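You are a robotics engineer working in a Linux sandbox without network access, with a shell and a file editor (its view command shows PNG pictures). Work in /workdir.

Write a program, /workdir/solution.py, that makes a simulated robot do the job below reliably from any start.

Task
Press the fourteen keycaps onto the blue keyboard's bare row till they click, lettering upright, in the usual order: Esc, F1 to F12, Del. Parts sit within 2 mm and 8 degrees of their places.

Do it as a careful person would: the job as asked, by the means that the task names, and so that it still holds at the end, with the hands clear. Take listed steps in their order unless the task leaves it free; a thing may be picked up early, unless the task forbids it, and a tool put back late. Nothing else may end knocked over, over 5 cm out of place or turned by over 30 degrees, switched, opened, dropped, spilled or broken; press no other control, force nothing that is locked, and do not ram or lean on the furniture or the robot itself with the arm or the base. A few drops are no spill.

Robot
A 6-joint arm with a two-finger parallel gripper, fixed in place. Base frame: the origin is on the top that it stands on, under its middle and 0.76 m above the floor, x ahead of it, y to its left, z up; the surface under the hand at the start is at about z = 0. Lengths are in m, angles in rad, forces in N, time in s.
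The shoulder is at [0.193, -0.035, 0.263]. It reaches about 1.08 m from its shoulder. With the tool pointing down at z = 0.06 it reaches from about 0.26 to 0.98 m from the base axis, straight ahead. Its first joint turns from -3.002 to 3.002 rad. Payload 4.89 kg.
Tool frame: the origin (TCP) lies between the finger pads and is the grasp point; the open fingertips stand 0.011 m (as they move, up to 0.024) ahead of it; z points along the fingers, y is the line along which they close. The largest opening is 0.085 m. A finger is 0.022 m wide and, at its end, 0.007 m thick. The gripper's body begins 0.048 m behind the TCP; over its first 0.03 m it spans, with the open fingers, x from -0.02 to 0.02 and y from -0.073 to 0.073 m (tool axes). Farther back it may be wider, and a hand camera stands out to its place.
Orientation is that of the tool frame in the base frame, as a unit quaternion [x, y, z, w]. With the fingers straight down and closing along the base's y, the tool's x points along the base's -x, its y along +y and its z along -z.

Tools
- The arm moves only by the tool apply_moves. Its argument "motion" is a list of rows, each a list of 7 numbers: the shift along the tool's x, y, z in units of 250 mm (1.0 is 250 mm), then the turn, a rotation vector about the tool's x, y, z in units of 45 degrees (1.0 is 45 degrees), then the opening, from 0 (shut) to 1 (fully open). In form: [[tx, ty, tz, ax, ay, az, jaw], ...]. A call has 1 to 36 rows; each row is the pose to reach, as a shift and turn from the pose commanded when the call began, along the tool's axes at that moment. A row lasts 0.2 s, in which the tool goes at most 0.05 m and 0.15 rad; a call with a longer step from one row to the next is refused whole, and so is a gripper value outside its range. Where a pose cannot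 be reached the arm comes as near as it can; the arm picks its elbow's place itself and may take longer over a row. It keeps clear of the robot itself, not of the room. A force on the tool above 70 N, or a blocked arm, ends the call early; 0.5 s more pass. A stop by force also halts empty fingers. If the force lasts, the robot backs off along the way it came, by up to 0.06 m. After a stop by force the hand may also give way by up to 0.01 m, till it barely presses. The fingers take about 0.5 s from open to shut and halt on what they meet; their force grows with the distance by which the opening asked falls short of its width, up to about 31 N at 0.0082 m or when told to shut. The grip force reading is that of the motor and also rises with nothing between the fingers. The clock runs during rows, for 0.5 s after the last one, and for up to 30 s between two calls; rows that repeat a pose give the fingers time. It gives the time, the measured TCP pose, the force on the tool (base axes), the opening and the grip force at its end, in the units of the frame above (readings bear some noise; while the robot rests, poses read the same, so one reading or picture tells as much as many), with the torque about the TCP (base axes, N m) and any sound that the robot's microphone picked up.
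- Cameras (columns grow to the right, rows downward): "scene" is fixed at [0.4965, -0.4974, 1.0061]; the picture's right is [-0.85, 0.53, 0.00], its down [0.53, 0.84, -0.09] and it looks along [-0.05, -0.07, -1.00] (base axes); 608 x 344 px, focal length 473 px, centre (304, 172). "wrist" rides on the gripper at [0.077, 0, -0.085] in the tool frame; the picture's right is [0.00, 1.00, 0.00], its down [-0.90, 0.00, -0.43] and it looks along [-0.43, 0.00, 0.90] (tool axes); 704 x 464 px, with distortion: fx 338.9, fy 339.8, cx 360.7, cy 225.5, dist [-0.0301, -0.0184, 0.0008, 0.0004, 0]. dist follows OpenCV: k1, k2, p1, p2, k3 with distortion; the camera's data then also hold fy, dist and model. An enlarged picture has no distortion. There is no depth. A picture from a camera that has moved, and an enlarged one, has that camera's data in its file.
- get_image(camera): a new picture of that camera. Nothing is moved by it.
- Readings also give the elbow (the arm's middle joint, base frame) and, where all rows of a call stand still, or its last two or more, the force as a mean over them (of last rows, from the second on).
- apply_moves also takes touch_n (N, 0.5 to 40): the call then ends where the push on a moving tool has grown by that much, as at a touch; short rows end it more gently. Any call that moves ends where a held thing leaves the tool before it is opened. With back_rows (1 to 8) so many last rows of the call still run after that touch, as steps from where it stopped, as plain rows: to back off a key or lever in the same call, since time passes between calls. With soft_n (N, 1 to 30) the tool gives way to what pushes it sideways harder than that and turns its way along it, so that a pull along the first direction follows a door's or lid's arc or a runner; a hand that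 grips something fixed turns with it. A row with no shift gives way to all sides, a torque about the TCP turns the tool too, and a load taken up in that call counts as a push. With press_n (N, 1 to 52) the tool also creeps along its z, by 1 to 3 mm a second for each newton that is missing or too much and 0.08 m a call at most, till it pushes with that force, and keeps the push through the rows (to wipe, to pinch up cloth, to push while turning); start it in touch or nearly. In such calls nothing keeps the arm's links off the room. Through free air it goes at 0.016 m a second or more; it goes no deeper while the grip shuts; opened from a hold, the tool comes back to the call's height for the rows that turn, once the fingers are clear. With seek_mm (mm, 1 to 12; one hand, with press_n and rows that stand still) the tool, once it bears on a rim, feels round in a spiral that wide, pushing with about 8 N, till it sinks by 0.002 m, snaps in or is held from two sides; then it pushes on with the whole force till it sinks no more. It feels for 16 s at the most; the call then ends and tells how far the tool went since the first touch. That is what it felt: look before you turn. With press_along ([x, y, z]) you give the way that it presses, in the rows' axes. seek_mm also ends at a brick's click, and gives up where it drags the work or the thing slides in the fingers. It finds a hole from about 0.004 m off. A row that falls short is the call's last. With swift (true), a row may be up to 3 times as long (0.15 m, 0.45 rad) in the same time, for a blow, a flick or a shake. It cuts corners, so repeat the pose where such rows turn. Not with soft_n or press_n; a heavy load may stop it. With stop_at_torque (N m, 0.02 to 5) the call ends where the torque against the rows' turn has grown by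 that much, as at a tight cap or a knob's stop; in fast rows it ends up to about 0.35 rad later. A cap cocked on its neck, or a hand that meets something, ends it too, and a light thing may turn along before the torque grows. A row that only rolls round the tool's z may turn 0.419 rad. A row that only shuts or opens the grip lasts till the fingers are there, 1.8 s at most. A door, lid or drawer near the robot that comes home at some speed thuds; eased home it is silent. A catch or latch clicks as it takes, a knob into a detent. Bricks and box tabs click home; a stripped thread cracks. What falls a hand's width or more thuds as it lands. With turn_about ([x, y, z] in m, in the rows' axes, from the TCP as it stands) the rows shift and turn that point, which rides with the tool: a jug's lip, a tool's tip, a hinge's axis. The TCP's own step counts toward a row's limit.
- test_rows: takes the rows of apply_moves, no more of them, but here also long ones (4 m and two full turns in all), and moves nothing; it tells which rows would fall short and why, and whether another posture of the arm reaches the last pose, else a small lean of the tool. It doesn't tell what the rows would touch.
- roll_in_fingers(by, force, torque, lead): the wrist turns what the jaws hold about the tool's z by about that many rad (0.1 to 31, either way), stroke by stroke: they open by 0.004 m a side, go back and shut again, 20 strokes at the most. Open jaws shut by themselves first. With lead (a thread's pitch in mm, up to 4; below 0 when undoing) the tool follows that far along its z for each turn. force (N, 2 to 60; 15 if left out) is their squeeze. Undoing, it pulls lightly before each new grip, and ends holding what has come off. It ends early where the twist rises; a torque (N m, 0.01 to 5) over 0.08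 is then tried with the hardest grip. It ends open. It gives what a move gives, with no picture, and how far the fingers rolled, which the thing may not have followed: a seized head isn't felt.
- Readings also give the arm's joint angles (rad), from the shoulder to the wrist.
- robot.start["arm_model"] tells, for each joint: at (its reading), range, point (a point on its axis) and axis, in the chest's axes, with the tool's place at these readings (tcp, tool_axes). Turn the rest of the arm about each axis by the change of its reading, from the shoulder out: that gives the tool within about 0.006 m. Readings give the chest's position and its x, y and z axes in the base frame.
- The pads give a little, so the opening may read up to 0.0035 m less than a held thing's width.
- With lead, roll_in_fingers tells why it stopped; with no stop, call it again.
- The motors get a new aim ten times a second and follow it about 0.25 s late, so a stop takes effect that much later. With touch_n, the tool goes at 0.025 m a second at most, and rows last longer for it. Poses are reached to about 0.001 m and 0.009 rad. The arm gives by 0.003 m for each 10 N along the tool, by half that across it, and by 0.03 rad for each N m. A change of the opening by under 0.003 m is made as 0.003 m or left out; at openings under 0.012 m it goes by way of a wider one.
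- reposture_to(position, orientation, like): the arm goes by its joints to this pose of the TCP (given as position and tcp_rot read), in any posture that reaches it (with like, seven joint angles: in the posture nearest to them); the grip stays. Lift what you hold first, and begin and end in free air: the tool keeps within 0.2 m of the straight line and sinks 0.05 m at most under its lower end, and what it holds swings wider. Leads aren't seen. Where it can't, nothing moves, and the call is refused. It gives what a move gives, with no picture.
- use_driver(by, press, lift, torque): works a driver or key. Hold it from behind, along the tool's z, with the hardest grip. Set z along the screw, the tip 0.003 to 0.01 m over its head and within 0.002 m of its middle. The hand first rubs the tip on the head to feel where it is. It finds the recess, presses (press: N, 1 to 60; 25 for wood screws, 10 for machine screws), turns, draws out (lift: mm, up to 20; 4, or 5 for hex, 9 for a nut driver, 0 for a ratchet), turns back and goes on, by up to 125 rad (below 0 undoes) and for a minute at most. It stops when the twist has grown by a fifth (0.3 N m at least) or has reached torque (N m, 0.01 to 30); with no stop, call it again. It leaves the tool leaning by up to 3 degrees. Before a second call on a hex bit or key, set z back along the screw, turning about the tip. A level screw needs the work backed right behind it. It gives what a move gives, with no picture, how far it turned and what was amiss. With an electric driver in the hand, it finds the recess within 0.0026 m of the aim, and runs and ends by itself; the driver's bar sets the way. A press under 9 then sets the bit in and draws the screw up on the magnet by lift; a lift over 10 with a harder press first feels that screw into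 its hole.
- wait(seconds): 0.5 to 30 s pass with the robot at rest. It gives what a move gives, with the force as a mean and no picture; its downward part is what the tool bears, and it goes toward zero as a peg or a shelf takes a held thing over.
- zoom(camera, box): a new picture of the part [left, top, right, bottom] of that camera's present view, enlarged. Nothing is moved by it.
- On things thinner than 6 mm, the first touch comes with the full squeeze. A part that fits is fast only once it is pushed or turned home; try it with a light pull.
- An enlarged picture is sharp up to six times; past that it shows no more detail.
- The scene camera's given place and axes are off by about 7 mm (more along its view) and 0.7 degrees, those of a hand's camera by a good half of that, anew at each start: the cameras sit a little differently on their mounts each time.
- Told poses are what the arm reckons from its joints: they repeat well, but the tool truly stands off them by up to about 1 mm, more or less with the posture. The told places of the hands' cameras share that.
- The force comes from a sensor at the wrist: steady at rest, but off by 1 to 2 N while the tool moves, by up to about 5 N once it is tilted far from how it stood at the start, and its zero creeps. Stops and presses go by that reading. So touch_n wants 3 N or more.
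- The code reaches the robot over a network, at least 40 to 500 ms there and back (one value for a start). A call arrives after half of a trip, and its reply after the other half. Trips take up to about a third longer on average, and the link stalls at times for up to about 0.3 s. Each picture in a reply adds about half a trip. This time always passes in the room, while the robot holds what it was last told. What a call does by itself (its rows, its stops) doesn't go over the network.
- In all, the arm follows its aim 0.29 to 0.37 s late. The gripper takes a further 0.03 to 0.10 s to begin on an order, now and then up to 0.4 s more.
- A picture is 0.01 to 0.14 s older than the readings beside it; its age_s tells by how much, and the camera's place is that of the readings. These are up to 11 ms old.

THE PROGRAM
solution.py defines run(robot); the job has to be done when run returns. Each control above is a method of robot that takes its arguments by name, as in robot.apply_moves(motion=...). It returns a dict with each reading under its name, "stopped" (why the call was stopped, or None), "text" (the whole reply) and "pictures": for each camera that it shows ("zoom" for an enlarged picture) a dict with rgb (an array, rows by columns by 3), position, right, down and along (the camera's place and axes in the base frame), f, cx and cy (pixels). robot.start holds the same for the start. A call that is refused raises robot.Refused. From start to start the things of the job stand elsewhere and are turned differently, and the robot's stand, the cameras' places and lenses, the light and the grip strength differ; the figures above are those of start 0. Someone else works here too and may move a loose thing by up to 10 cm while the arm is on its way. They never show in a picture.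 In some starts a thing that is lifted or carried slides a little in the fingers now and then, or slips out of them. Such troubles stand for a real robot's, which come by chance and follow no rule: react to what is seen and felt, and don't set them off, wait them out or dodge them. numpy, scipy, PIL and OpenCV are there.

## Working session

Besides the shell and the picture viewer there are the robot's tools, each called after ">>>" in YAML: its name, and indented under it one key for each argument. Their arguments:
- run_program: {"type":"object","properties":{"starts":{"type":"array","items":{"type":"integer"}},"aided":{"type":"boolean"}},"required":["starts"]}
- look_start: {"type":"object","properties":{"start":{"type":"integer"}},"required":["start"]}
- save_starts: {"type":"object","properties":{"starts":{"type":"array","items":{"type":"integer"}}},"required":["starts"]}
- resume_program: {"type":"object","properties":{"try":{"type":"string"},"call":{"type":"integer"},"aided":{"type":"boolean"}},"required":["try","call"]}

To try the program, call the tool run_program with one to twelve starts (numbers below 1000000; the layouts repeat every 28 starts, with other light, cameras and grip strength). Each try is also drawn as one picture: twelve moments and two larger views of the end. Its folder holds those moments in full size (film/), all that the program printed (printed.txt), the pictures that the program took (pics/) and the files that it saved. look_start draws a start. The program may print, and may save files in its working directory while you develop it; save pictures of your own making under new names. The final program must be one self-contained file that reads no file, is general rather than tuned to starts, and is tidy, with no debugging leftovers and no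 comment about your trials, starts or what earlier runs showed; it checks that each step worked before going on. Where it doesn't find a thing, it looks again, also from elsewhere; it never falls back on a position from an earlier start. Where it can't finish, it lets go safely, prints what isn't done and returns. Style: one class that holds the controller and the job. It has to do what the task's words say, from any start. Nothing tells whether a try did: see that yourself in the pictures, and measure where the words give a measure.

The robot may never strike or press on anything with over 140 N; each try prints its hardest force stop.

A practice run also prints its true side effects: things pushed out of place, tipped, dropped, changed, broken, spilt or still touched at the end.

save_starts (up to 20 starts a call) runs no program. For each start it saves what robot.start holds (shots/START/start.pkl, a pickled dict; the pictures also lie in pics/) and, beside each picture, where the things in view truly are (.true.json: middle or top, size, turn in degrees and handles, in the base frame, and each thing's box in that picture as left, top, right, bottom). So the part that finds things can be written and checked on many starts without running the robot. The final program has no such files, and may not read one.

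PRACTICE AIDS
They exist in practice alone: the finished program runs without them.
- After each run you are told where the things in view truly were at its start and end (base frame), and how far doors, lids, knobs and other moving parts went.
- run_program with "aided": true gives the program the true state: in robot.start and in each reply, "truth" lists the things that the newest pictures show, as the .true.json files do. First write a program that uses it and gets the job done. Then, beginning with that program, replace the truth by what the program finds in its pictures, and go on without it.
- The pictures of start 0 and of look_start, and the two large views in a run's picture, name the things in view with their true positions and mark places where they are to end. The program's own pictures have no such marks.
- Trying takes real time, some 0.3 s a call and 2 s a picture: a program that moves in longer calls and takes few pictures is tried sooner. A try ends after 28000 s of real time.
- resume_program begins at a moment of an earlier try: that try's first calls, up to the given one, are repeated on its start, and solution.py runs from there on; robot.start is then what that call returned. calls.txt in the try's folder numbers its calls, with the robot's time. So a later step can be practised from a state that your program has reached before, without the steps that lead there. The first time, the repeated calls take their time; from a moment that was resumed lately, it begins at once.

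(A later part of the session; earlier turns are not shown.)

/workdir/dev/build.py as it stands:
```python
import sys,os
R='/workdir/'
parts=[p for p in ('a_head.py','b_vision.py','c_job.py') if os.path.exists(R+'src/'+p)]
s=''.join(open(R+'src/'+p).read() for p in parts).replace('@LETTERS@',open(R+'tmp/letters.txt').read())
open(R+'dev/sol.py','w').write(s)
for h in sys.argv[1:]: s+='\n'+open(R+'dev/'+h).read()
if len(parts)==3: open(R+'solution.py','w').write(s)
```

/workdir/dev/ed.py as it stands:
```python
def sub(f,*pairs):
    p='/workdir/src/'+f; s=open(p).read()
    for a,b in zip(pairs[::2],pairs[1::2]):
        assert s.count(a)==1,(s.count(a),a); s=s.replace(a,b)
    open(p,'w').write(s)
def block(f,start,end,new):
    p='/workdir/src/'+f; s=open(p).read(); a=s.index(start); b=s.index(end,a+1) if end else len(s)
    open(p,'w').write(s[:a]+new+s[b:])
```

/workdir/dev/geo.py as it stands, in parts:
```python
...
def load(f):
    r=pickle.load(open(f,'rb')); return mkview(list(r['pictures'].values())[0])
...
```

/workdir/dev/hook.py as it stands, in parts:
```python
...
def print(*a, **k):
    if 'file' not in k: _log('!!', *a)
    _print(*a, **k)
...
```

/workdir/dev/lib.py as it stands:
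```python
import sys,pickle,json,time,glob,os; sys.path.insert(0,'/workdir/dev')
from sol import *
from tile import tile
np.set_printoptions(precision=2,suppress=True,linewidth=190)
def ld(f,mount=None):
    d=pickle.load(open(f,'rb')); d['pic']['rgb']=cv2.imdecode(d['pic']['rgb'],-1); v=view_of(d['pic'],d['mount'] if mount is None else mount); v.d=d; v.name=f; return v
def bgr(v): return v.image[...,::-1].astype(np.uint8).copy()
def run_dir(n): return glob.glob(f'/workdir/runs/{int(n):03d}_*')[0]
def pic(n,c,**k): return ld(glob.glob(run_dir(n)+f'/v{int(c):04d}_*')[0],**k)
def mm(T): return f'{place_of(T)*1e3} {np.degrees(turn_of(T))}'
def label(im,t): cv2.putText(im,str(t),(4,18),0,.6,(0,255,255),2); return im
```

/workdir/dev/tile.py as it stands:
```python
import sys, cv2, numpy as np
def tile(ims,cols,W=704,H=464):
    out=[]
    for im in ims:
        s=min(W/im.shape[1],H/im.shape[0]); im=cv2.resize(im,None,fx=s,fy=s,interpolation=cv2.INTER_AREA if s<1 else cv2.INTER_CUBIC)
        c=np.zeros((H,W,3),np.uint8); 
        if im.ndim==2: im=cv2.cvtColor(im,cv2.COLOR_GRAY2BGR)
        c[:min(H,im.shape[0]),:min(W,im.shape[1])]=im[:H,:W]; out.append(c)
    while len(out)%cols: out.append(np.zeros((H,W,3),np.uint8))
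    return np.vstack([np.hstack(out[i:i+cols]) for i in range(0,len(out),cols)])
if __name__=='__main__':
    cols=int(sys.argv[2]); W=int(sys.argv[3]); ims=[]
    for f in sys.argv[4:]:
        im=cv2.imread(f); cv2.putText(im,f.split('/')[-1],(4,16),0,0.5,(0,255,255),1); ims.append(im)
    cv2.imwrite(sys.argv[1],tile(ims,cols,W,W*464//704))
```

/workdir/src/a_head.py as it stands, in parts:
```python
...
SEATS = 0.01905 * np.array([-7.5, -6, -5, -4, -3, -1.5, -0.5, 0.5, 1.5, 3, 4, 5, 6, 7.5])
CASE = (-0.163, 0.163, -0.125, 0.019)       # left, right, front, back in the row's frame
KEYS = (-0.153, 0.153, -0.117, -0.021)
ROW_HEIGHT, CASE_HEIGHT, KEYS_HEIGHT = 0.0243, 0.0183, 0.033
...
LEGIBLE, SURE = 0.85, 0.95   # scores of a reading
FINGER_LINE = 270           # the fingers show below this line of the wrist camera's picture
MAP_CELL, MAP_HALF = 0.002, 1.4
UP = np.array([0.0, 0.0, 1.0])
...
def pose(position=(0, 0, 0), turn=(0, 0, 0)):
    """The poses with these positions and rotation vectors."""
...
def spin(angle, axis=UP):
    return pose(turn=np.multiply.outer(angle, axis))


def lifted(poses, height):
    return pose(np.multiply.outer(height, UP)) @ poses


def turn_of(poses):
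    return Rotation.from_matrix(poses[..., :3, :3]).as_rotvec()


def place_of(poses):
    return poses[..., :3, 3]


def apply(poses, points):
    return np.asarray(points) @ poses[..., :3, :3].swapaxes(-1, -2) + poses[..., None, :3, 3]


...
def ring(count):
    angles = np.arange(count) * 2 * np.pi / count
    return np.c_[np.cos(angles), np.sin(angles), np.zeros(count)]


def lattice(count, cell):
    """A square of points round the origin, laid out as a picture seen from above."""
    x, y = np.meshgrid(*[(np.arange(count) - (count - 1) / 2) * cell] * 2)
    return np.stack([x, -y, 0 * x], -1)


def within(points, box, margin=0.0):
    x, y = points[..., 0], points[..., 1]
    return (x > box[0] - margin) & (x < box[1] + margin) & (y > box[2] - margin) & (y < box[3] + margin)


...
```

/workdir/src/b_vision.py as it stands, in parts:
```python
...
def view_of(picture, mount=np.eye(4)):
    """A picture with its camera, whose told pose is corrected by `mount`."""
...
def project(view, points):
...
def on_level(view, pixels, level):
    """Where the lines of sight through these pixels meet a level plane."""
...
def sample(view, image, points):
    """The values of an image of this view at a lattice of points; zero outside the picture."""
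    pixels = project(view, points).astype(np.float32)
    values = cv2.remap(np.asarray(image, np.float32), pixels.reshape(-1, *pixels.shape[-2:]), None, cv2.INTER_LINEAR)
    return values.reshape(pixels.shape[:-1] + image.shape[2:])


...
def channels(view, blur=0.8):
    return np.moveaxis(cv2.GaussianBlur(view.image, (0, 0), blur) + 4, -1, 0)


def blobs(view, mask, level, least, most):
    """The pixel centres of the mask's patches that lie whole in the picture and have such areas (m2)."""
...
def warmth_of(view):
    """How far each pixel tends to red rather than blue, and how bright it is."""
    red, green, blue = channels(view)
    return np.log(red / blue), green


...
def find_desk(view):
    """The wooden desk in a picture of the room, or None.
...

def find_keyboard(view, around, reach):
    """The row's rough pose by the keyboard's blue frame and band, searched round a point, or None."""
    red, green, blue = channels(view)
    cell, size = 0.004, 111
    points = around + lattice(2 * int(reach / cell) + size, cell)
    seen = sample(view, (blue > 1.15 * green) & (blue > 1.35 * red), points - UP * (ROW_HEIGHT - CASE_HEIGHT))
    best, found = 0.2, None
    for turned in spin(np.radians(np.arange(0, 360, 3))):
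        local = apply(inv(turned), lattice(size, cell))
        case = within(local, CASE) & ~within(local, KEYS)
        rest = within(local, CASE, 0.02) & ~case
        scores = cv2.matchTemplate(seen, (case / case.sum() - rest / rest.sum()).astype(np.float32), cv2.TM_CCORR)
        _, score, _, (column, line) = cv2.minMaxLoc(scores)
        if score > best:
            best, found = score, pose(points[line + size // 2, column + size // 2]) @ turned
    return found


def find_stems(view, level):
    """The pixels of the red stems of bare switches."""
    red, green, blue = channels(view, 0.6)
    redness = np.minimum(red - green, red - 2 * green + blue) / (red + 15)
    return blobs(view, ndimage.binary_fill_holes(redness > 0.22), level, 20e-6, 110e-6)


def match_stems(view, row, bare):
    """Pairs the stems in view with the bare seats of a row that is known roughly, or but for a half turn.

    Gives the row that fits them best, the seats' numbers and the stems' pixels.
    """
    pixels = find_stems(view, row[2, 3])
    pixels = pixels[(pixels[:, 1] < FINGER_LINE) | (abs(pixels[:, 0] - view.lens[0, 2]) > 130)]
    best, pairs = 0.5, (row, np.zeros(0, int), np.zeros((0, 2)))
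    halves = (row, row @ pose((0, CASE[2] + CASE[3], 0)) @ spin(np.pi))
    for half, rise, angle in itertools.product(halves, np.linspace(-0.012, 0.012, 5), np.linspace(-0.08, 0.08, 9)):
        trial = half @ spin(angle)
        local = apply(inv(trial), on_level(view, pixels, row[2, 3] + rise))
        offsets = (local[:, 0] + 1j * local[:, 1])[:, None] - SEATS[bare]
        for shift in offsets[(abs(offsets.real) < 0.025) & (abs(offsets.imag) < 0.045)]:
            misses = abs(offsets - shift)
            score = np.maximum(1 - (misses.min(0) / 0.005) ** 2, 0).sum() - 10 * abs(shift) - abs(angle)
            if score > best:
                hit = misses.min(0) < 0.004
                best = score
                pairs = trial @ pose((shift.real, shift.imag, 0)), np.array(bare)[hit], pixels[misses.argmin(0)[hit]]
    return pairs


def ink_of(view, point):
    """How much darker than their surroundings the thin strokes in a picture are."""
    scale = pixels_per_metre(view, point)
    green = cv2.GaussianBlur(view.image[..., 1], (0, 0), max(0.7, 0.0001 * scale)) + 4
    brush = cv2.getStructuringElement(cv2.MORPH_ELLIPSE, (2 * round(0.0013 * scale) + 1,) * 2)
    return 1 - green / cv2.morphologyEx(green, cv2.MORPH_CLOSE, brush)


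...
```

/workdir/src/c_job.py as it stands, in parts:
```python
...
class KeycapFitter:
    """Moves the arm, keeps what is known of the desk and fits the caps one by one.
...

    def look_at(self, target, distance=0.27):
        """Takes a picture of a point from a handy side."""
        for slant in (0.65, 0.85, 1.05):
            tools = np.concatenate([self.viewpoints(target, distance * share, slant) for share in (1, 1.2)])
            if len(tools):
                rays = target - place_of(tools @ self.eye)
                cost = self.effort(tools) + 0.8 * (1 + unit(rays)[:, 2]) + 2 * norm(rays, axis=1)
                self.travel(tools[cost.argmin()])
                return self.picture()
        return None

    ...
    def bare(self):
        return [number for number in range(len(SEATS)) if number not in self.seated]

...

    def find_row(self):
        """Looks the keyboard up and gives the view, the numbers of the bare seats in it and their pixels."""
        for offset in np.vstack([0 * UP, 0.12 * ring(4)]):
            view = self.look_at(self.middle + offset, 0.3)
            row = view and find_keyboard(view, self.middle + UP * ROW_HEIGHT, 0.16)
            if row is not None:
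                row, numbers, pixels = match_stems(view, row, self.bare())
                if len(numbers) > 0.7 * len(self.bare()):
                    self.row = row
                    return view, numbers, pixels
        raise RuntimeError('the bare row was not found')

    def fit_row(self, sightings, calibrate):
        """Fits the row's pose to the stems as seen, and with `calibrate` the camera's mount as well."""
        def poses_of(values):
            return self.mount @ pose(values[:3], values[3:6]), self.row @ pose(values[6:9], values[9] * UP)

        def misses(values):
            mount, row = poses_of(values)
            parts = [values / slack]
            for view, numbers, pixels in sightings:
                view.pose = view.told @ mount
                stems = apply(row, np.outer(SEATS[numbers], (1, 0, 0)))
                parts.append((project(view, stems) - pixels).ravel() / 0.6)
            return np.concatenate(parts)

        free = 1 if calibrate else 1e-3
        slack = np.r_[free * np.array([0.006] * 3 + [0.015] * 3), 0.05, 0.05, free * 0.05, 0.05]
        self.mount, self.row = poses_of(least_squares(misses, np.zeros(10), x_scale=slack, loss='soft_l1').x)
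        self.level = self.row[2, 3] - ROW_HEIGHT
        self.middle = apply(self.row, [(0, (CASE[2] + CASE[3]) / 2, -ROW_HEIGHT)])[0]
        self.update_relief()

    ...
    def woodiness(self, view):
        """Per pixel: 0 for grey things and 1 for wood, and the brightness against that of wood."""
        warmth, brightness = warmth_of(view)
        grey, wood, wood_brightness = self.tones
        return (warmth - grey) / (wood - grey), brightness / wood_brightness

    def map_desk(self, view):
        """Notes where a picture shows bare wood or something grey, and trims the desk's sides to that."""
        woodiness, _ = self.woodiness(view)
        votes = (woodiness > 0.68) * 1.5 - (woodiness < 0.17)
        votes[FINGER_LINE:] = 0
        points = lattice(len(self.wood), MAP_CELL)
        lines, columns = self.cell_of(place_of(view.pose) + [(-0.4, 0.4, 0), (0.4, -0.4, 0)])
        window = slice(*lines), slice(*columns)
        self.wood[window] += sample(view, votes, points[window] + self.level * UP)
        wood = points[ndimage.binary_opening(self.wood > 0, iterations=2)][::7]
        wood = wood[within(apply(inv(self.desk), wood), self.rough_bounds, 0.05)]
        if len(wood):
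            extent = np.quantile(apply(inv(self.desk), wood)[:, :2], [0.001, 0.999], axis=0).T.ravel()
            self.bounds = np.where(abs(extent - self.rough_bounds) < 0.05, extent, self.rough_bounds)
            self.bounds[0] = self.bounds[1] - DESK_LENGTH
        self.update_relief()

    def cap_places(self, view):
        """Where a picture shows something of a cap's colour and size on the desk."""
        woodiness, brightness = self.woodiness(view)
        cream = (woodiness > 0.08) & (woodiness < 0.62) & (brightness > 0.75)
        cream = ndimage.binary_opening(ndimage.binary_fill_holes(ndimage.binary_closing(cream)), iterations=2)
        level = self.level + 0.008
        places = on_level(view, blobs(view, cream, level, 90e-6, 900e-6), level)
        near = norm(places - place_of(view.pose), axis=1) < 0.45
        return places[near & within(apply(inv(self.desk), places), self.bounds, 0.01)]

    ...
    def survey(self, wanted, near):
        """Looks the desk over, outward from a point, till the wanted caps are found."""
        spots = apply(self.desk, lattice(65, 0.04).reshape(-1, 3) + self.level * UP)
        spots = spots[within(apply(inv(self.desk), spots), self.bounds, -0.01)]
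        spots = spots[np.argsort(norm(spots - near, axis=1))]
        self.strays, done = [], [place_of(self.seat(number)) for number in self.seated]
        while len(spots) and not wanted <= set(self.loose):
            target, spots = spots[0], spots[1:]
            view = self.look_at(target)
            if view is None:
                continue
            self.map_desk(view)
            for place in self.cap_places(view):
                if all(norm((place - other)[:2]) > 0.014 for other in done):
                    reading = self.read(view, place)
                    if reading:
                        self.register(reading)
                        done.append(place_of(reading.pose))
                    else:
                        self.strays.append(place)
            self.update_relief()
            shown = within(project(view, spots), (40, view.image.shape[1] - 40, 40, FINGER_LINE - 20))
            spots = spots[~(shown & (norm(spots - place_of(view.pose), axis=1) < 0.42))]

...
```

View /workdir/tmp/a.png

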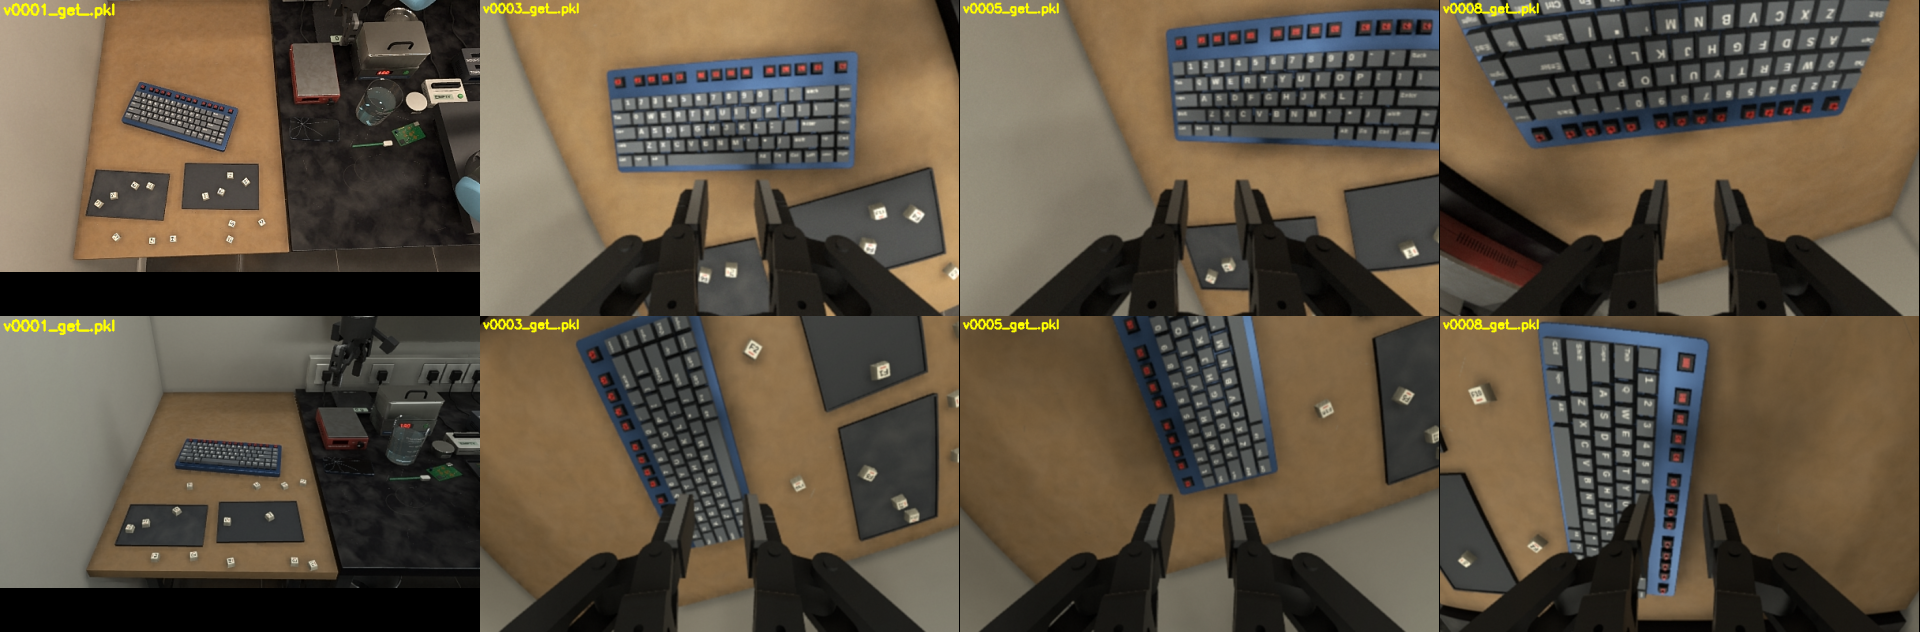

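```bash
cd /workdir/dev; cat > t6.py <<'E'
from lib import *
ims=[]
for s in (12,22):
    fs=sorted(glob.glob(f'/workdir/runs/015_start{s}/v*get_.pkl'))[1:4]
    for f in fs:
        v=ld(f); kb=[t for t in v.d['truth'] if 'keyboard' in t['name']][0]
        T=pose([*kb['centre'][:2], kb['foot_top_z'][0] + ROW_HEIGHT]) @ spin(np.radians(kb['yaw'])) @ pose((0, .053, 0))
        r=find_keyboard(v,place_of(T@pose((0,-.053,0)))*(1,1,0)+UP*ROW_HEIGHT,0.16)
        px=find_stems(v,ROW_HEIGHT)
        print(s,f[-14:],r is not None and mm(inv(T)@r),len(px))
        im=bgr(v)
        for p in px: cv2.circle(im,tuple(p.astype(int)),9,(0,255,0),1)
        red,green,blue=channels(v); m=(blue > 1.15 * green) & (blue > 1.35 * red)
        im[m]=(255,0,255)
        ims.append(im)
cv2.imwrite('/workdir/tmp/a.png',tile(ims,3,640,422))
E
python3 t6.py
```

```text
12 v0003_get_.pkl [13.45 -6.06 20.  ] [  -0.   -0. -179.] 14
12 v0005_get_.pkl [13.45 -6.06 20.  ] [  -0.   -0. -179.] 13
12 v0008_get_.pkl [ 21.14 -16.11  20.  ] [  -0.   -0. -179.] 14
22 v0003_get_.pkl [-3.74  0.68 20.  ] [0. 0. 1.] 10
22 v0005_get_.pkl [-88.65  -4.04  20.  ] [  -0.   -0. -179.] 10
22 v0008_get_.pkl [-0.59 -1.78 20.  ] [0. 0. 1.] 14
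```

View /workdir/tmp/a.png

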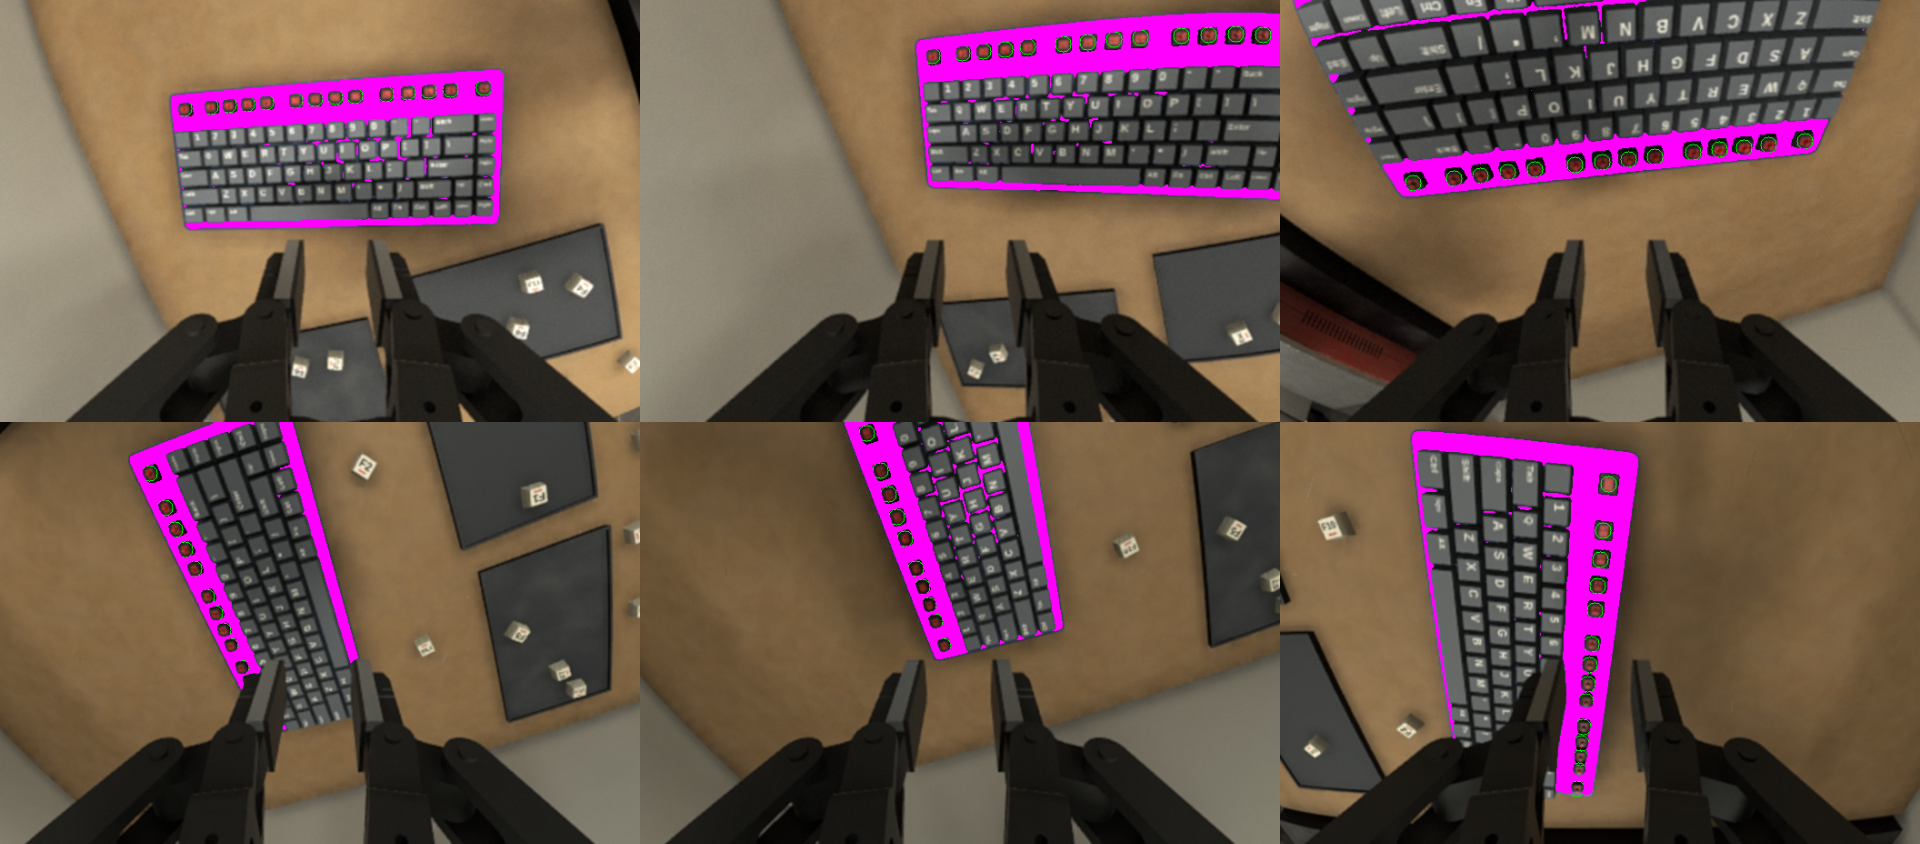

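```bash
cd /workdir/dev; cat > e1.py <<'E'
from ed import *
block('b_vision.py','def find_keyboard','def find_stems','''def find_keyboard(view, around, reach):
    """The row's rough pose by the keyboard's blue case and grey keys, searched round a point, or None."""
    red, green, blue = channels(view)
    cell, size = 0.004, 111
    points = around + lattice(2 * int(reach / cell) + size, cell)
    colours = np.dstack([(blue > 1.15 * green) & (blue > 1.35 * red), red < 1.4 * blue])
    seen = sample(view, colours, points - UP * (ROW_HEIGHT - CASE_HEIGHT))
    best, found = 0.45, None
    for turned in spin(np.radians(np.arange(0, 360, 3))):
        local = apply(inv(turned), lattice(size, cell))
        keys = within(local, KEYS)
        case = within(local, CASE) & ~keys
        rest = within(local, CASE, 0.02) & ~case
        model = np.dstack([case / case.sum() - rest / rest.sum(), 0.35 * keys / keys.sum()])
        scores = cv2.matchTemplate(seen, model.astype(np.float32), cv2.TM_CCORR)
        _, score, _, (column, line) = cv2.minMaxLoc(scores)
        if score > best:
            best, found = score, pose(points[line + size // 2, column + size // 2]) @ turned
    return found


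''')
block('b_vision.py','def match_stems','def ink_of','''def match_stems(view, row, bare):
    """Pairs the stems in view with the bare seats of a row that is known roughly.

    Gives the row that fits them best, the seats' numbers and the stems' pixels.
    """
    pixels = find_stems(view, row[2, 3])
    pixels = pixels[(pixels[:, 1] < FINGER_LINE) | (abs(pixels[:, 0] - view.lens[0, 2]) > 130)]
    best, pairs = 0.5, (row, np.zeros(0, int), np.zeros((0, 2)))
    for rise, angle in itertools.product(np.linspace(-0.03, 0.03, 13), np.linspace(-0.08, 0.08, 11)):
        trial = lifted(row, rise) @ spin(angle)
        local = apply(inv(trial), on_level(view, pixels, trial[2, 3]))
        offsets = (local[:, 0] + 1j * local[:, 1])[:, None] - SEATS[bare]
        for shift in offsets[abs(offsets) < 0.035]:
            misses = abs(offsets - shift)
            score = np.maximum(1 - (misses.min(0) / 0.005) ** 2, 0).sum() - 10 * abs(shift) - 10 * abs(rise) - abs(angle)
            if score > best:
                hit = misses.min(0) < 0.004
                best = score
                pairs = trial @ pose((shift.real, shift.imag, 0)), np.array(bare)[hit], pixels[misses.argmin(0)[hit]]
    return pairs


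''')
sub('c_job.py','''    def look_at(self, target, distance=0.27):
        """Takes a picture of a point from a handy side."""''','''    def look_at(self, target, distance=0.27, line=0 * UP):
        """Takes a picture of a point from a handy side, if possible with a line running across it."""''',
'''+ 2 * norm(rays, axis=1)
''','''+ 2 * norm(rays, axis=1)
                cost -= (tools[:, :3, 1] @ line) ** 2
''')
block('c_job.py','    def find_row','    def fit_row','''    def find_row(self):
        """Looks the keyboard up and gives the view, the numbers of the bare seats in it and their pixels."""
        rough = self.row
        for offset in np.vstack([0 * UP, 0 * UP, 0.08 * ring(5)]):
            view = self.look_at(place_of(rough) + offset, 0.29, rough[:3, 0])
            found = None if view is None else find_keyboard(view, place_of(self.row), 0.2)
            if found is not None:
                rough, numbers, pixels = match_stems(view, found, self.bare())
                if len(numbers) > 0.8 * len(self.bare()):
                    self.row = rough
                    return view, numbers, pixels
        raise RuntimeError('the bare row was not found')

''')
E
python3 e1.py; python3 build.py hook.py; cat t1.py; cat > t6.py <<'E'
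from lib import *
for s in (12,22,4,34,38,1):
    fs=sorted(glob.glob(f'/workdir/runs/015_start{s}/v*get_.pkl'))[1:5]
    for f in fs:
        v=ld(f); kb=[t for t in v.d['truth'] if 'keyboard' in t['name']][0]
        T=pose([*kb['centre'][:2], kb['foot_top_z'][0] + ROW_HEIGHT]) @ spin(np.radians(kb['yaw'])) @ pose((0, .053, 0))
        r=find_keyboard(v,place_of(T)*(1,1,0)+UP*ROW_HEIGHT,0.2)
        if r is None: print(s,None); continue
        r2,n,p=match_stems(v,r,list(range(14)))
        print(s,f[-14:],mm(inv(T)@r),len(n),mm(inv(T)@r2))
E
python3 t6.py; python3 t1.py | tail -42
```

```text
import sys,pickle,json,time,glob; sys.path.insert(0,'/workdir/dev')
from sol import *
np.set_printoptions(precision=3,suppress=True,linewidth=170)
for s in range(40):
    d=pickle.load(open(f'shots/{s}/start.pkl','rb')); v=view_of(d['pictures']['scene'])
    T=pose(d['position'],Rotation.from_quat(d['tcp_rot']).as_rotvec()); q,_,ok=arm_for(T)
    assert ok and abs(q-np.delete(d['joint angles'],2)).max()<0.01 and abs(tool_for(q)-T).max()<1e-6,(q,d['joint angles'])
    t=json.load(open(f'shots/{s}/pics/000_scene.true.json'))['things']
    kb=[x for x in t if 'keyboard' in x['name']][0]; row=pose([*kb['centre'][:2],kb['foot_top_z'][0]+ROW_HEIGHT])@spin(np.radians(kb['yaw']))@pose((0,.053,0))
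    c=np.array([x['centre'] for x in t if x['name']=='keycap'])
    t0=time.time(); f,box,ends=find_desk(v); mid=apply(f,[[box[:2].mean(),box[2:].mean(),0.014]])[0]
    r=find_keyboard(v,mid,0.5); e=inv(row)@r; lc=apply(inv(f),c); lr=apply(inv(f),apply(row,[[0,-.053,0]]))[0]
    print(s,len(c),round(np.degrees(turn_of(f)[2]),1),ends*1,'w',round(box[3]-box[2],3),'capgap',np.array([lc[:,1].min()-box[2],box[3]-lc[:,1].max()]),'along',np.array([lc[:,0].min(),lc[:,0].max(),box[0],box[1]])-lr[0],'kb',np.round(place_of(e)[:2]*1e3),round(np.degrees(turn_of(e)[2]),1),round(time.time()-t0,1))
12 v0003_get_.pkl [-7.56 -2.6  20.  ] [0. 0. 1.] 14 [ 4.54  1.51 -5.  ] [0.   0.   0.08]
12 v0005_get_.pkl [13.95 -3.66 20.  ] [0. 0. 1.] 13 [ 4.24  1.16 -5.  ] [0.   0.   0.08]
12 v0008_get_.pkl [-6.26 -6.39 20.  ] [0. 0. 1.] 14 [-2.86  4.7  -5.  ] [0.   0.   0.08]
12 v0010_get_.pkl [44.21  6.76 20.  ] [0. 0. 1.] 6 [15.82 13.96 40.  ] [0.   0.   0.08]
22 v0003_get_.pkl [ 0.  0. 20.] [0. 0. 1.] 9 [3.58 3.15 0.  ] [0. 0. 1.]
22 v0005_get_.pkl [-97.52   5.12  20.  ] [ 0.  0. -2.] 10 [-82.47   2.93   0.  ] [0.   0.   0.75]
22 v0008_get_.pkl [-2.46 -3.15 20.  ] [0. 0. 1.] 7 [-2.13 -2.73  0.  ] [0.   0.   0.08]
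22 v0010_get_.pkl [ 6.3  -4.93 20.  ] [0. 0. 1.] 14 [ 1.63 -1.49  0.  ] [0.   0.   0.08]
4 v0003_get_.pkl [0. 0. 0.] [0. 0. 0.] 14 [-0.82 -0.01  0.  ] [0. 0. 0.]
4 v0006_get_.pkl [0. 4. 0.] [0. 0. 0.] 14 [0.04 2.82 0.  ] [0. 0. 0.]
4 v0009_get_.pkl [0. 0. 0.] [0. 0. 0.] 14 [-0.43  0.05  0.  ] [0. 0. 0.]
4 v0011_get_.pkl [-52.   0.   0.] [0. 0. 0.] 6 [-85.61  -0.5    0.  ] [0.   0.   0.92]
34 v0004_get_.pkl [-5.17 -2.3  20.  ] [0. 0. 0.] 13 [ 1.73 -0.44  5.  ] [0. 0. 0.]
34 v0007_get_.pkl [ 8.03  9.77 20.  ] [0. 0. 0.] 14 [-0.9   3.18  5.  ] [0. 0. 0.]
34 v0009_get_.pkl [ 1.43  3.73 20.  ] [0. 0. 0.] 10 [0.19 0.62 5.  ] [0. 0. 0.]
34 v0012_get_.pkl [63.18 -2.83 20.  ] [0. 0. 0.] 8 [85.43  0.26  0.  ] [0. 0. 0.]
38 v0003_get_.pkl [ 6.16  9.49 20.  ] [0. 0. 0.] 14 [-1.36  8.76  0.  ] [0. 0. 0.]
38 v0006_get_.pkl [  2.49 -11.74  20.  ] [0. 0. 0.] 14 [ 1.06 -4.2  -5.  ] [0. 0. 0.]
38 v0008_get_.pkl [48.61  2.15 20.  ] [0. 0. 0.] 7 [65.63  1.07  0.  ] [0. 0. 0.]
38 v0011_get_.pkl [-66.76   6.26  20.  ] [ 0.  0. -3.] 8 [-84.8    0.79   0.  ] [0.   0.   0.67]
1 v0004_get_.pkl [ 4.85 -2.91 20.  ] [ 0.  0. -1.] 12 [-0.83 -5.05  0.  ] [ 0.    0.   -0.08]
1 v0007_get_.pkl [-30.07   4.87  20.  ] [ 0.  0. -1.] 10 [2.52 9.71 0.  ] [ 0.    0.   -0.08]
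1 v0009_get_.pkl [-3.88 -0.97 20.  ] [0. 0. 2.] 14 [0.29 2.69 0.  ] [0.   0.   0.17]
1 v0012_get_.pkl [-11.63  13.59  20.  ] [0. 0. 2.] 14 [-0.08  2.42  0.  ] [0.   0.   0.17]Traceback (most recent call last):
  File "/workdir/dev/t1.py", line 5, in <module>
    d=pickle.load(open(f'shots/{s}/start.pkl','rb')); v=view_of(d['pictures']['scene'])
                  ~~~~^^^^^^^^^^^^^^^^^^^^^^^^^^^^^
FileNotFoundError: [Errno 2] No such file or directory: 'shots/0/start.pkl'
```

```bash
cd /workdir; cat > dev/t1.py <<'E'
from lib import *
os.chdir('/workdir')
out=[]
for s in range(40):
    d=pickle.load(open(f'shots/{s}/start.pkl','rb')); v=view_of(d['pictures']['scene'])
    t=json.load(open(f'shots/{s}/pics/000_scene.true.json'))['things']
    kb=[x for x in t if 'keyboard' in x['name']][0]; row=pose([*kb['centre'][:2],kb['foot_top_z'][0]+ROW_HEIGHT])@spin(np.radians(kb['yaw']))@pose((0,.053,0))
    f,box=find_desk(v); mid=apply(f,[(*box.reshape(2,2).mean(1),ROW_HEIGHT)])[0]
    r=find_keyboard(v,mid,0.45)
    if r is None: out.append(f'{s}:None'); continue
    e=inv(row)@r
    out.append(f'{s}:{np.round(place_of(e)[:2]*1e3)} {np.degrees(turn_of(e)[2]):.0f}')
print('; '.join(out))
E
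python3 dev/t1.py; grep -n "line=0" src/c_job.py
```

```text
0:[-1. -6.] -1; 1:[-17.  48.] -1; 2:[9. 7.] -1; 3:[ 5. -2.] -1; 4:[-6.  4.] 0; 5:[-1.  1.] -1; 6:[ 5. -1.] 0; 7:[-6. 22.] 0; 8:[-5. -0.] -1; 9:[-11. -12.] -2; 10:[7. 7.] 3; 11:[-10.  14.] -1; 12:[ 4. -2.] 1; 13:[-0. -0.] -1; 14:[-2.  6.] 1; 15:[-5. -8.] -1; 16:[ 1. -3.] -0; 17:[-1.  4.] -1; 18:[-3.  9.] 0; 19:[-6. -9.] -0; 20:[-4.  7.] 1; 21:[  5. -15.] 0; 22:[  16. -167.] -179; 23:[  4. -20.] 0; 24:[-0.  7.] 0; 25:[26. -3.] 2; 26:[8. 2.] -3; 27:[-5. 12.] -0; 28:[  15. -123.] 179; 29:[ 2. 21.] -1; 30:[-14.  -7.] 2; 31:[ -4. -15.] -1; 32:[ 7. -6.] 0; 33:[-7.  9.] 2; 34:[ 1. 10.] 0; 35:[-6. 12.] -3; 36:[-26.  16.] 2; 37:[15.  6.] 1; 38:[ 6. 56.] 0; 39:[ -8. -11.] 2
182:    def look_at(self, target, distance=0.27, line=0 * UP):
```

```bash
cd /workdir/dev; cat > t5.py <<'E'
from lib import *
ims=[]
for s in sys.argv[2:]:
    vs=[ld(f) for f in sorted(glob.glob(f'/workdir/runs/{int(sys.argv[1]):03d}_start{s}/v*get_.pkl'))]
    vs=[v for v in vs if v.d['tones'] is not None][1:2]
    for v in vs:
        w,b=warmth_of(v); g,wd,br=v.d['tones']; W=(w-g)/(wd-g); B=b/br
        ims+=[label(bgr(v),s),cv2.applyColorMap(np.clip((W+.25)/1.5*255,0,255).astype(np.uint8),cv2.COLORMAP_TURBO),cv2.applyColorMap(np.clip(B/2.2*255,0,255).astype(np.uint8),cv2.COLORMAP_TURBO)]
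cv2.imwrite('/workdir/tmp/a.png',tile([i[:300] for i in ims],3,640,273))
E
python3 t5.py 15 4 34 38 1
```

```text
(no output)
```

View /workdir/tmp/a.png

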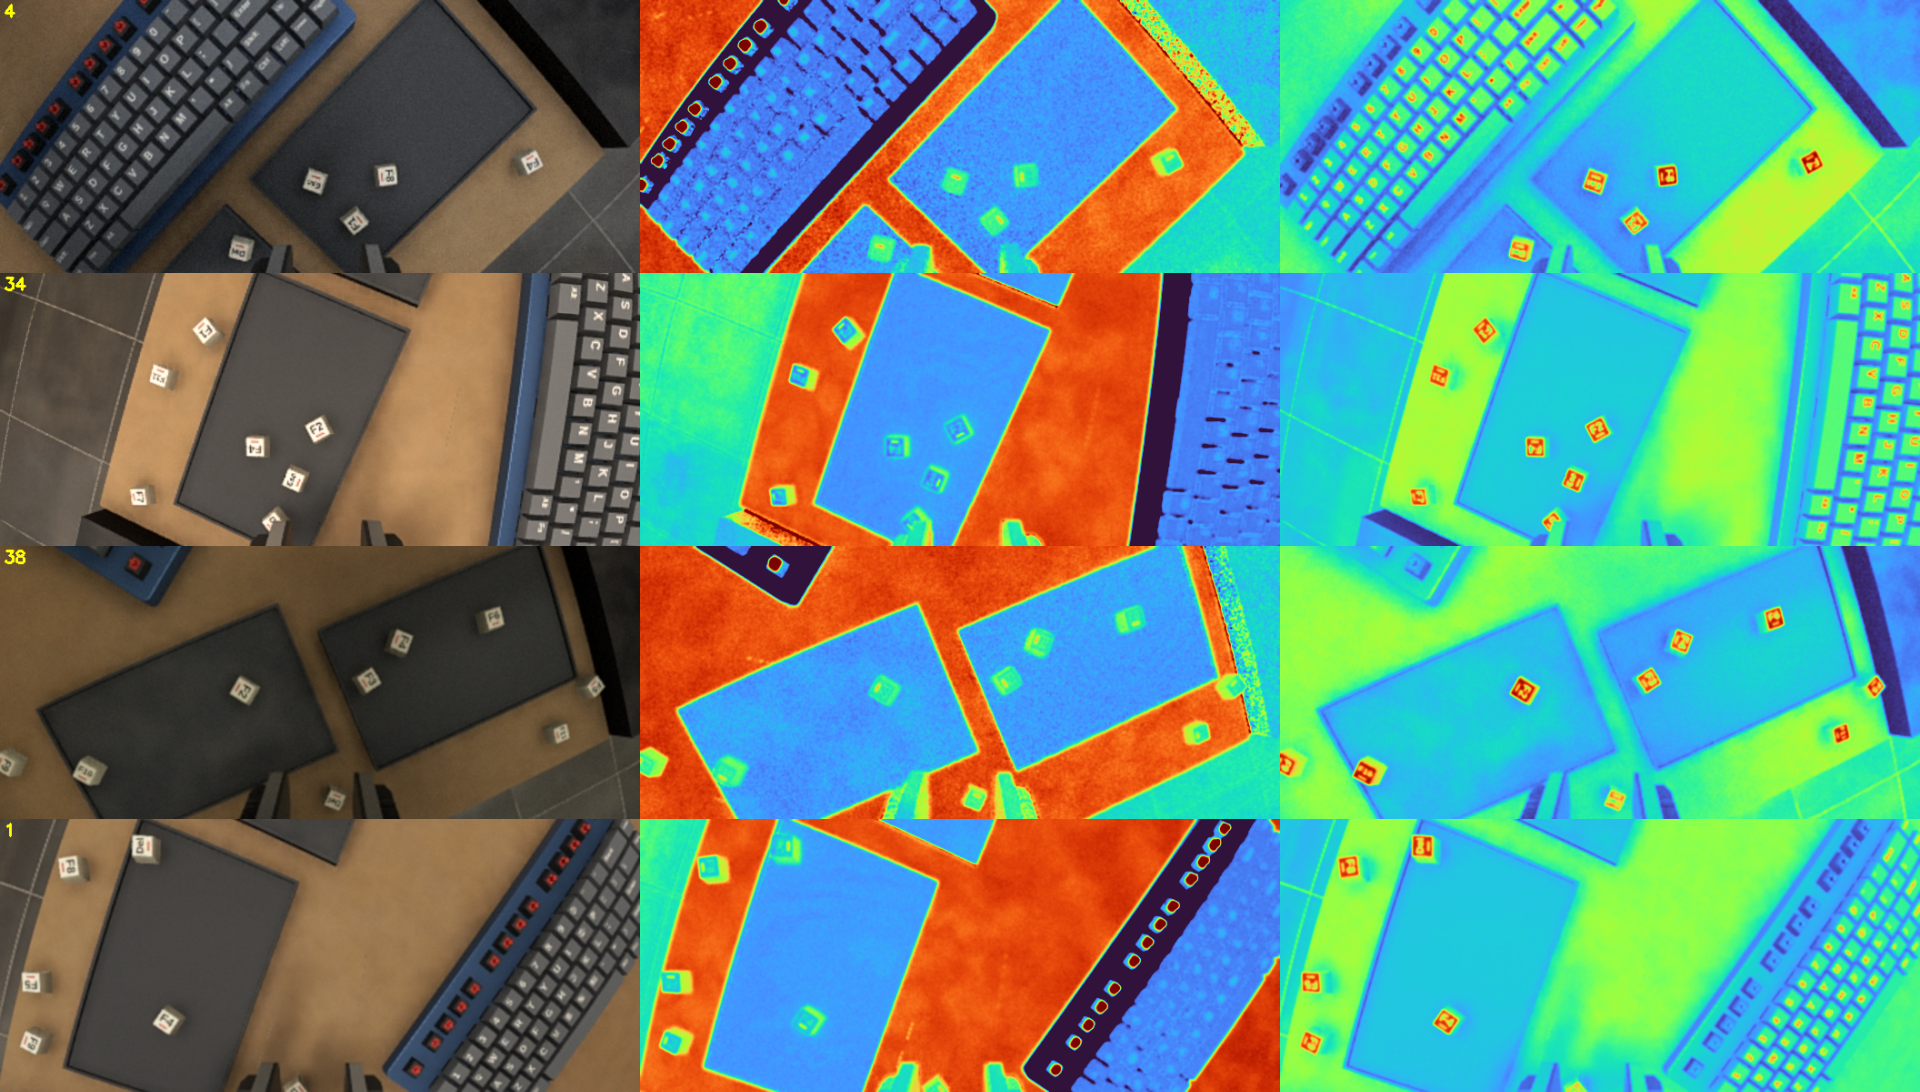

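```bash
cd /workdir/dev; cat > e1.py <<'E'
from ed import *
sub('c_job.py','''        woodiness, _ = self.woodiness(view)
        votes = (woodiness > 0.68) * 1.5 - (woodiness < 0.17)
''','''        woodiness, brightness = self.woodiness(view)
        votes = ((woodiness > 0.68) & (brightness > 0.3)) * 1.5 - (woodiness < 0.17)
''','''        cream = (woodiness > 0.08) & (woodiness < 0.62) & (brightness > 0.75)
''','''        ground = ndimage.grey_opening(brightness, 61)
        cream = (woodiness < 0.62) & (woodiness + brightness / 4 > 0.42) & (brightness > np.maximum(1.4 * ground, 0.75))
''')
E
python3 e1.py; python3 build.py hook.py; cat > t7.py <<'E'
from lib import *
tot=[0,0,0]
for d in sys.argv[1:]:
    for f in sorted(glob.glob(f'/workdir/runs/{d}/v*get_.pkl')):
        v=ld(f)
        if v.d['tones'] is None or 'survey' not in v.d['who']: continue
        j=KeycapFitter.__new__(KeycapFitter); j.tones=v.d['tones']; j.row=v.d['row']; j.level=j.row[2,3]-ROW_HEIGHT; j.desk=v.d['desk']; j.bounds=v.d['bounds']
        P=j.cap_places(v); C=np.array([t['centre'] for t in v.d['truth'] if t['name']=='keycap']).reshape(-1,3)
        px=project(v,C); should=within(px,(40,664,40,250))&(norm(C-place_of(v.pose),axis=1)<.42)
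        D=norm((P[:,None]-C)[...,:2],axis=2)
        false=[p for p,dd in zip(P,D) if not len(dd) or dd.min()>.012]
        miss=[px[i] for i in range(len(C)) if should[i] and (not len(P) or D[:,i].min()>.008)]
        tot=np.add(tot,[should.sum(),len(miss),len(false)])
        if false or miss: print(f[-30:],'false',project(v,false).round() .tolist() if false else '','miss',miss)
print(tot)
E
python3 t7.py 015_start4 015_start34 015_start38 015_start1 013_start2
```

```text
runs/015_start4/v0037_get_.pkl false [[664.0, 5.0], [518.0, 132.0], [477.0, 167.0]] miss []
runs/015_start4/v0043_get_.pkl false [[304.0, 286.0]] miss []
runs/015_start4/v0048_get_.pkl false [[292.0, 271.0]] miss []
uns/015_start34/v0016_get_.pkl false [[301.0, 296.0]] miss []
uns/015_start34/v0025_get_.pkl false [[299.0, 294.0]] miss []
uns/015_start34/v0030_get_.pkl false [[416.0, 292.0]] miss []
uns/015_start34/v0038_get_.pkl false [[301.0, 292.0], [291.0, 335.0]] miss []
uns/015_start34/v0042_get_.pkl false [[582.0, 7.0]] miss []
uns/015_start34/v0046_get_.pkl false [[297.0, 311.0], [421.0, 315.0]] miss []
uns/015_start34/v0050_get_.pkl false [[696.0, 266.0]] miss []
uns/015_start38/v0019_get_.pkl false [[407.0, 278.0]] miss []
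uns/015_start38/v0034_get_.pkl false [[6.0, 349.0], [196.0, 456.0]] miss []
uns/015_start38/v0040_get_.pkl false [[299.0, 257.0], [405.0, 271.0], [289.0, 300.0]] miss []
runs/015_start1/v0016_get_.pkl false [[396.0, 303.0]] miss []
runs/015_start1/v0029_get_.pkl false [[395.0, 295.0]] miss []
runs/015_start1/v0034_get_.pkl false [[155.0, 10.0], [139.0, 136.0], [99.0, 251.0], [395.0, 294.0]] miss []
runs/015_start1/v0043_get_.pkl false [[281.0, 307.0]] miss []
runs/015_start1/v0047_get_.pkl false [[283.0, 301.0]] miss []
runs/013_start2/v0015_get_.pkl false [[422.0, 321.0]] miss []
runs/013_start2/v0022_get_.pkl false [[305.0, 301.0], [422.0, 322.0]] miss []
runs/013_start2/v0027_get_.pkl false [[305.0, 298.0], [419.0, 304.0]] miss []
runs/013_start2/v0036_get_.pkl false [[302.0, 310.0], [294.0, 344.0], [428.0, 346.0]] miss []
[91  0 36]
```

```bash
cd /workdir/dev; cat > e1.py <<'E'
from ed import *
sub('a_head.py','FINGER_LINE = 270 ','FINGER_LINE = 255 ')
sub('c_job.py','''        places = on_level(view, blobs(view, cream, level, 90e-6, 900e-6), level)
''','''        pixels = blobs(view, cream, level, 90e-6, 900e-6)
        places = on_level(view, pixels[pixels[:, 1] < FINGER_LINE], level)
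''','FINGER_LINE - 20','FINGER_LINE - 15')
E
python3 e1.py; python3 build.py hook.py
```

```text
(no output)
```

>>> run_program:
  starts: [22]
  aided: true

```text
start 22: the program ran to its end; ended at 752 s after 472 calls; force stops 0; side effects: none; picture: runs/016_start22/film.png
truly, at the start (base frame, m): blue keyboard middle [0.767, 0.34, -0.003], turned -142.0 degrees; keycap middle [0.511, 0.436, -0.01], turned 168.0 degrees; keycap middle [0.576, 0.526, -0.01], turned -48.0 degrees; keycap middle [0.617, 0.374, -0.014], turned 83.0 degrees; keycap middle [0.558, 0.649, -0.014], turned 54.0 degrees; keycap middle [0.531, 0.268, -0.014], turned -155.0 degrees; keycap middle [0.697, 0.598, -0.01], turned -88.0 degrees; keycap middle [0.618, 0.715, -0.014], turned 135.0 degrees; keycap middle [0.719, 0.678, -0.01], turned -126.0 degrees; keycap middle [0.485, 0.599, -0.014], turned -31.0 degrees; keycap middle [0.384, 0.494, -0.014], turned 42.0 degrees; keycap middle [0.753, 0.513, -0.014], turned -36.0 degrees; keycap middle [0.35, 0.471, -0.014], turned -28.0 degrees; keycap middle [0.732, 0.716, -0.01], turned 131.0 degrees; keycap middle [0.56, 0.317, -0.014], turned -106.0 degrees; cracked phone middle [0.469, 0.132, 0.004], turned -51.0 degrees
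truly, at the end (base frame, m): blue keyboard middle [0.767, 0.34, -0.003], turned -142.0 degrees; keycap middle [0.913, 0.386, 0.01], turned -142.0 degrees; keycap middle [0.891, 0.368, 0.01], turned -142.0 degrees; keycap middle [0.876, 0.356, 0.01], turned -142.0 degrees; keycap middle [0.861, 0.344, 0.01], turned -142.0 degrees; keycap middle [0.846, 0.333, 0.01], turned -142.0 degrees; keycap middle [0.823, 0.315, 0.01], turned -142.0 degrees; keycap middle [0.808, 0.303, 0.01], turned -143.0 degrees; keycap middle [0.793, 0.291, 0.01], turned -141.0 degrees; keycap middle [0.778, 0.28, 0.01], turned -142.0 degrees; keycap middle [0.756, 0.262, 0.01], turned -142.0 degrees; keycap middle [0.741, 0.25, 0.01], turned -142.0 degrees; keycap middle [0.726, 0.238, 0.01], turned -141.0 degrees; keycap middle [0.711, 0.227, 0.01], turned -142.0 degrees; keycap middle [0.689, 0.209, 0.01], turned -142.0 degrees; warming plate middle [0.587, -0.007, 0.025], turned -135.0 degrees
All fourteen caps clicked into place.
calls 472 time 752.2 cpu 26
```

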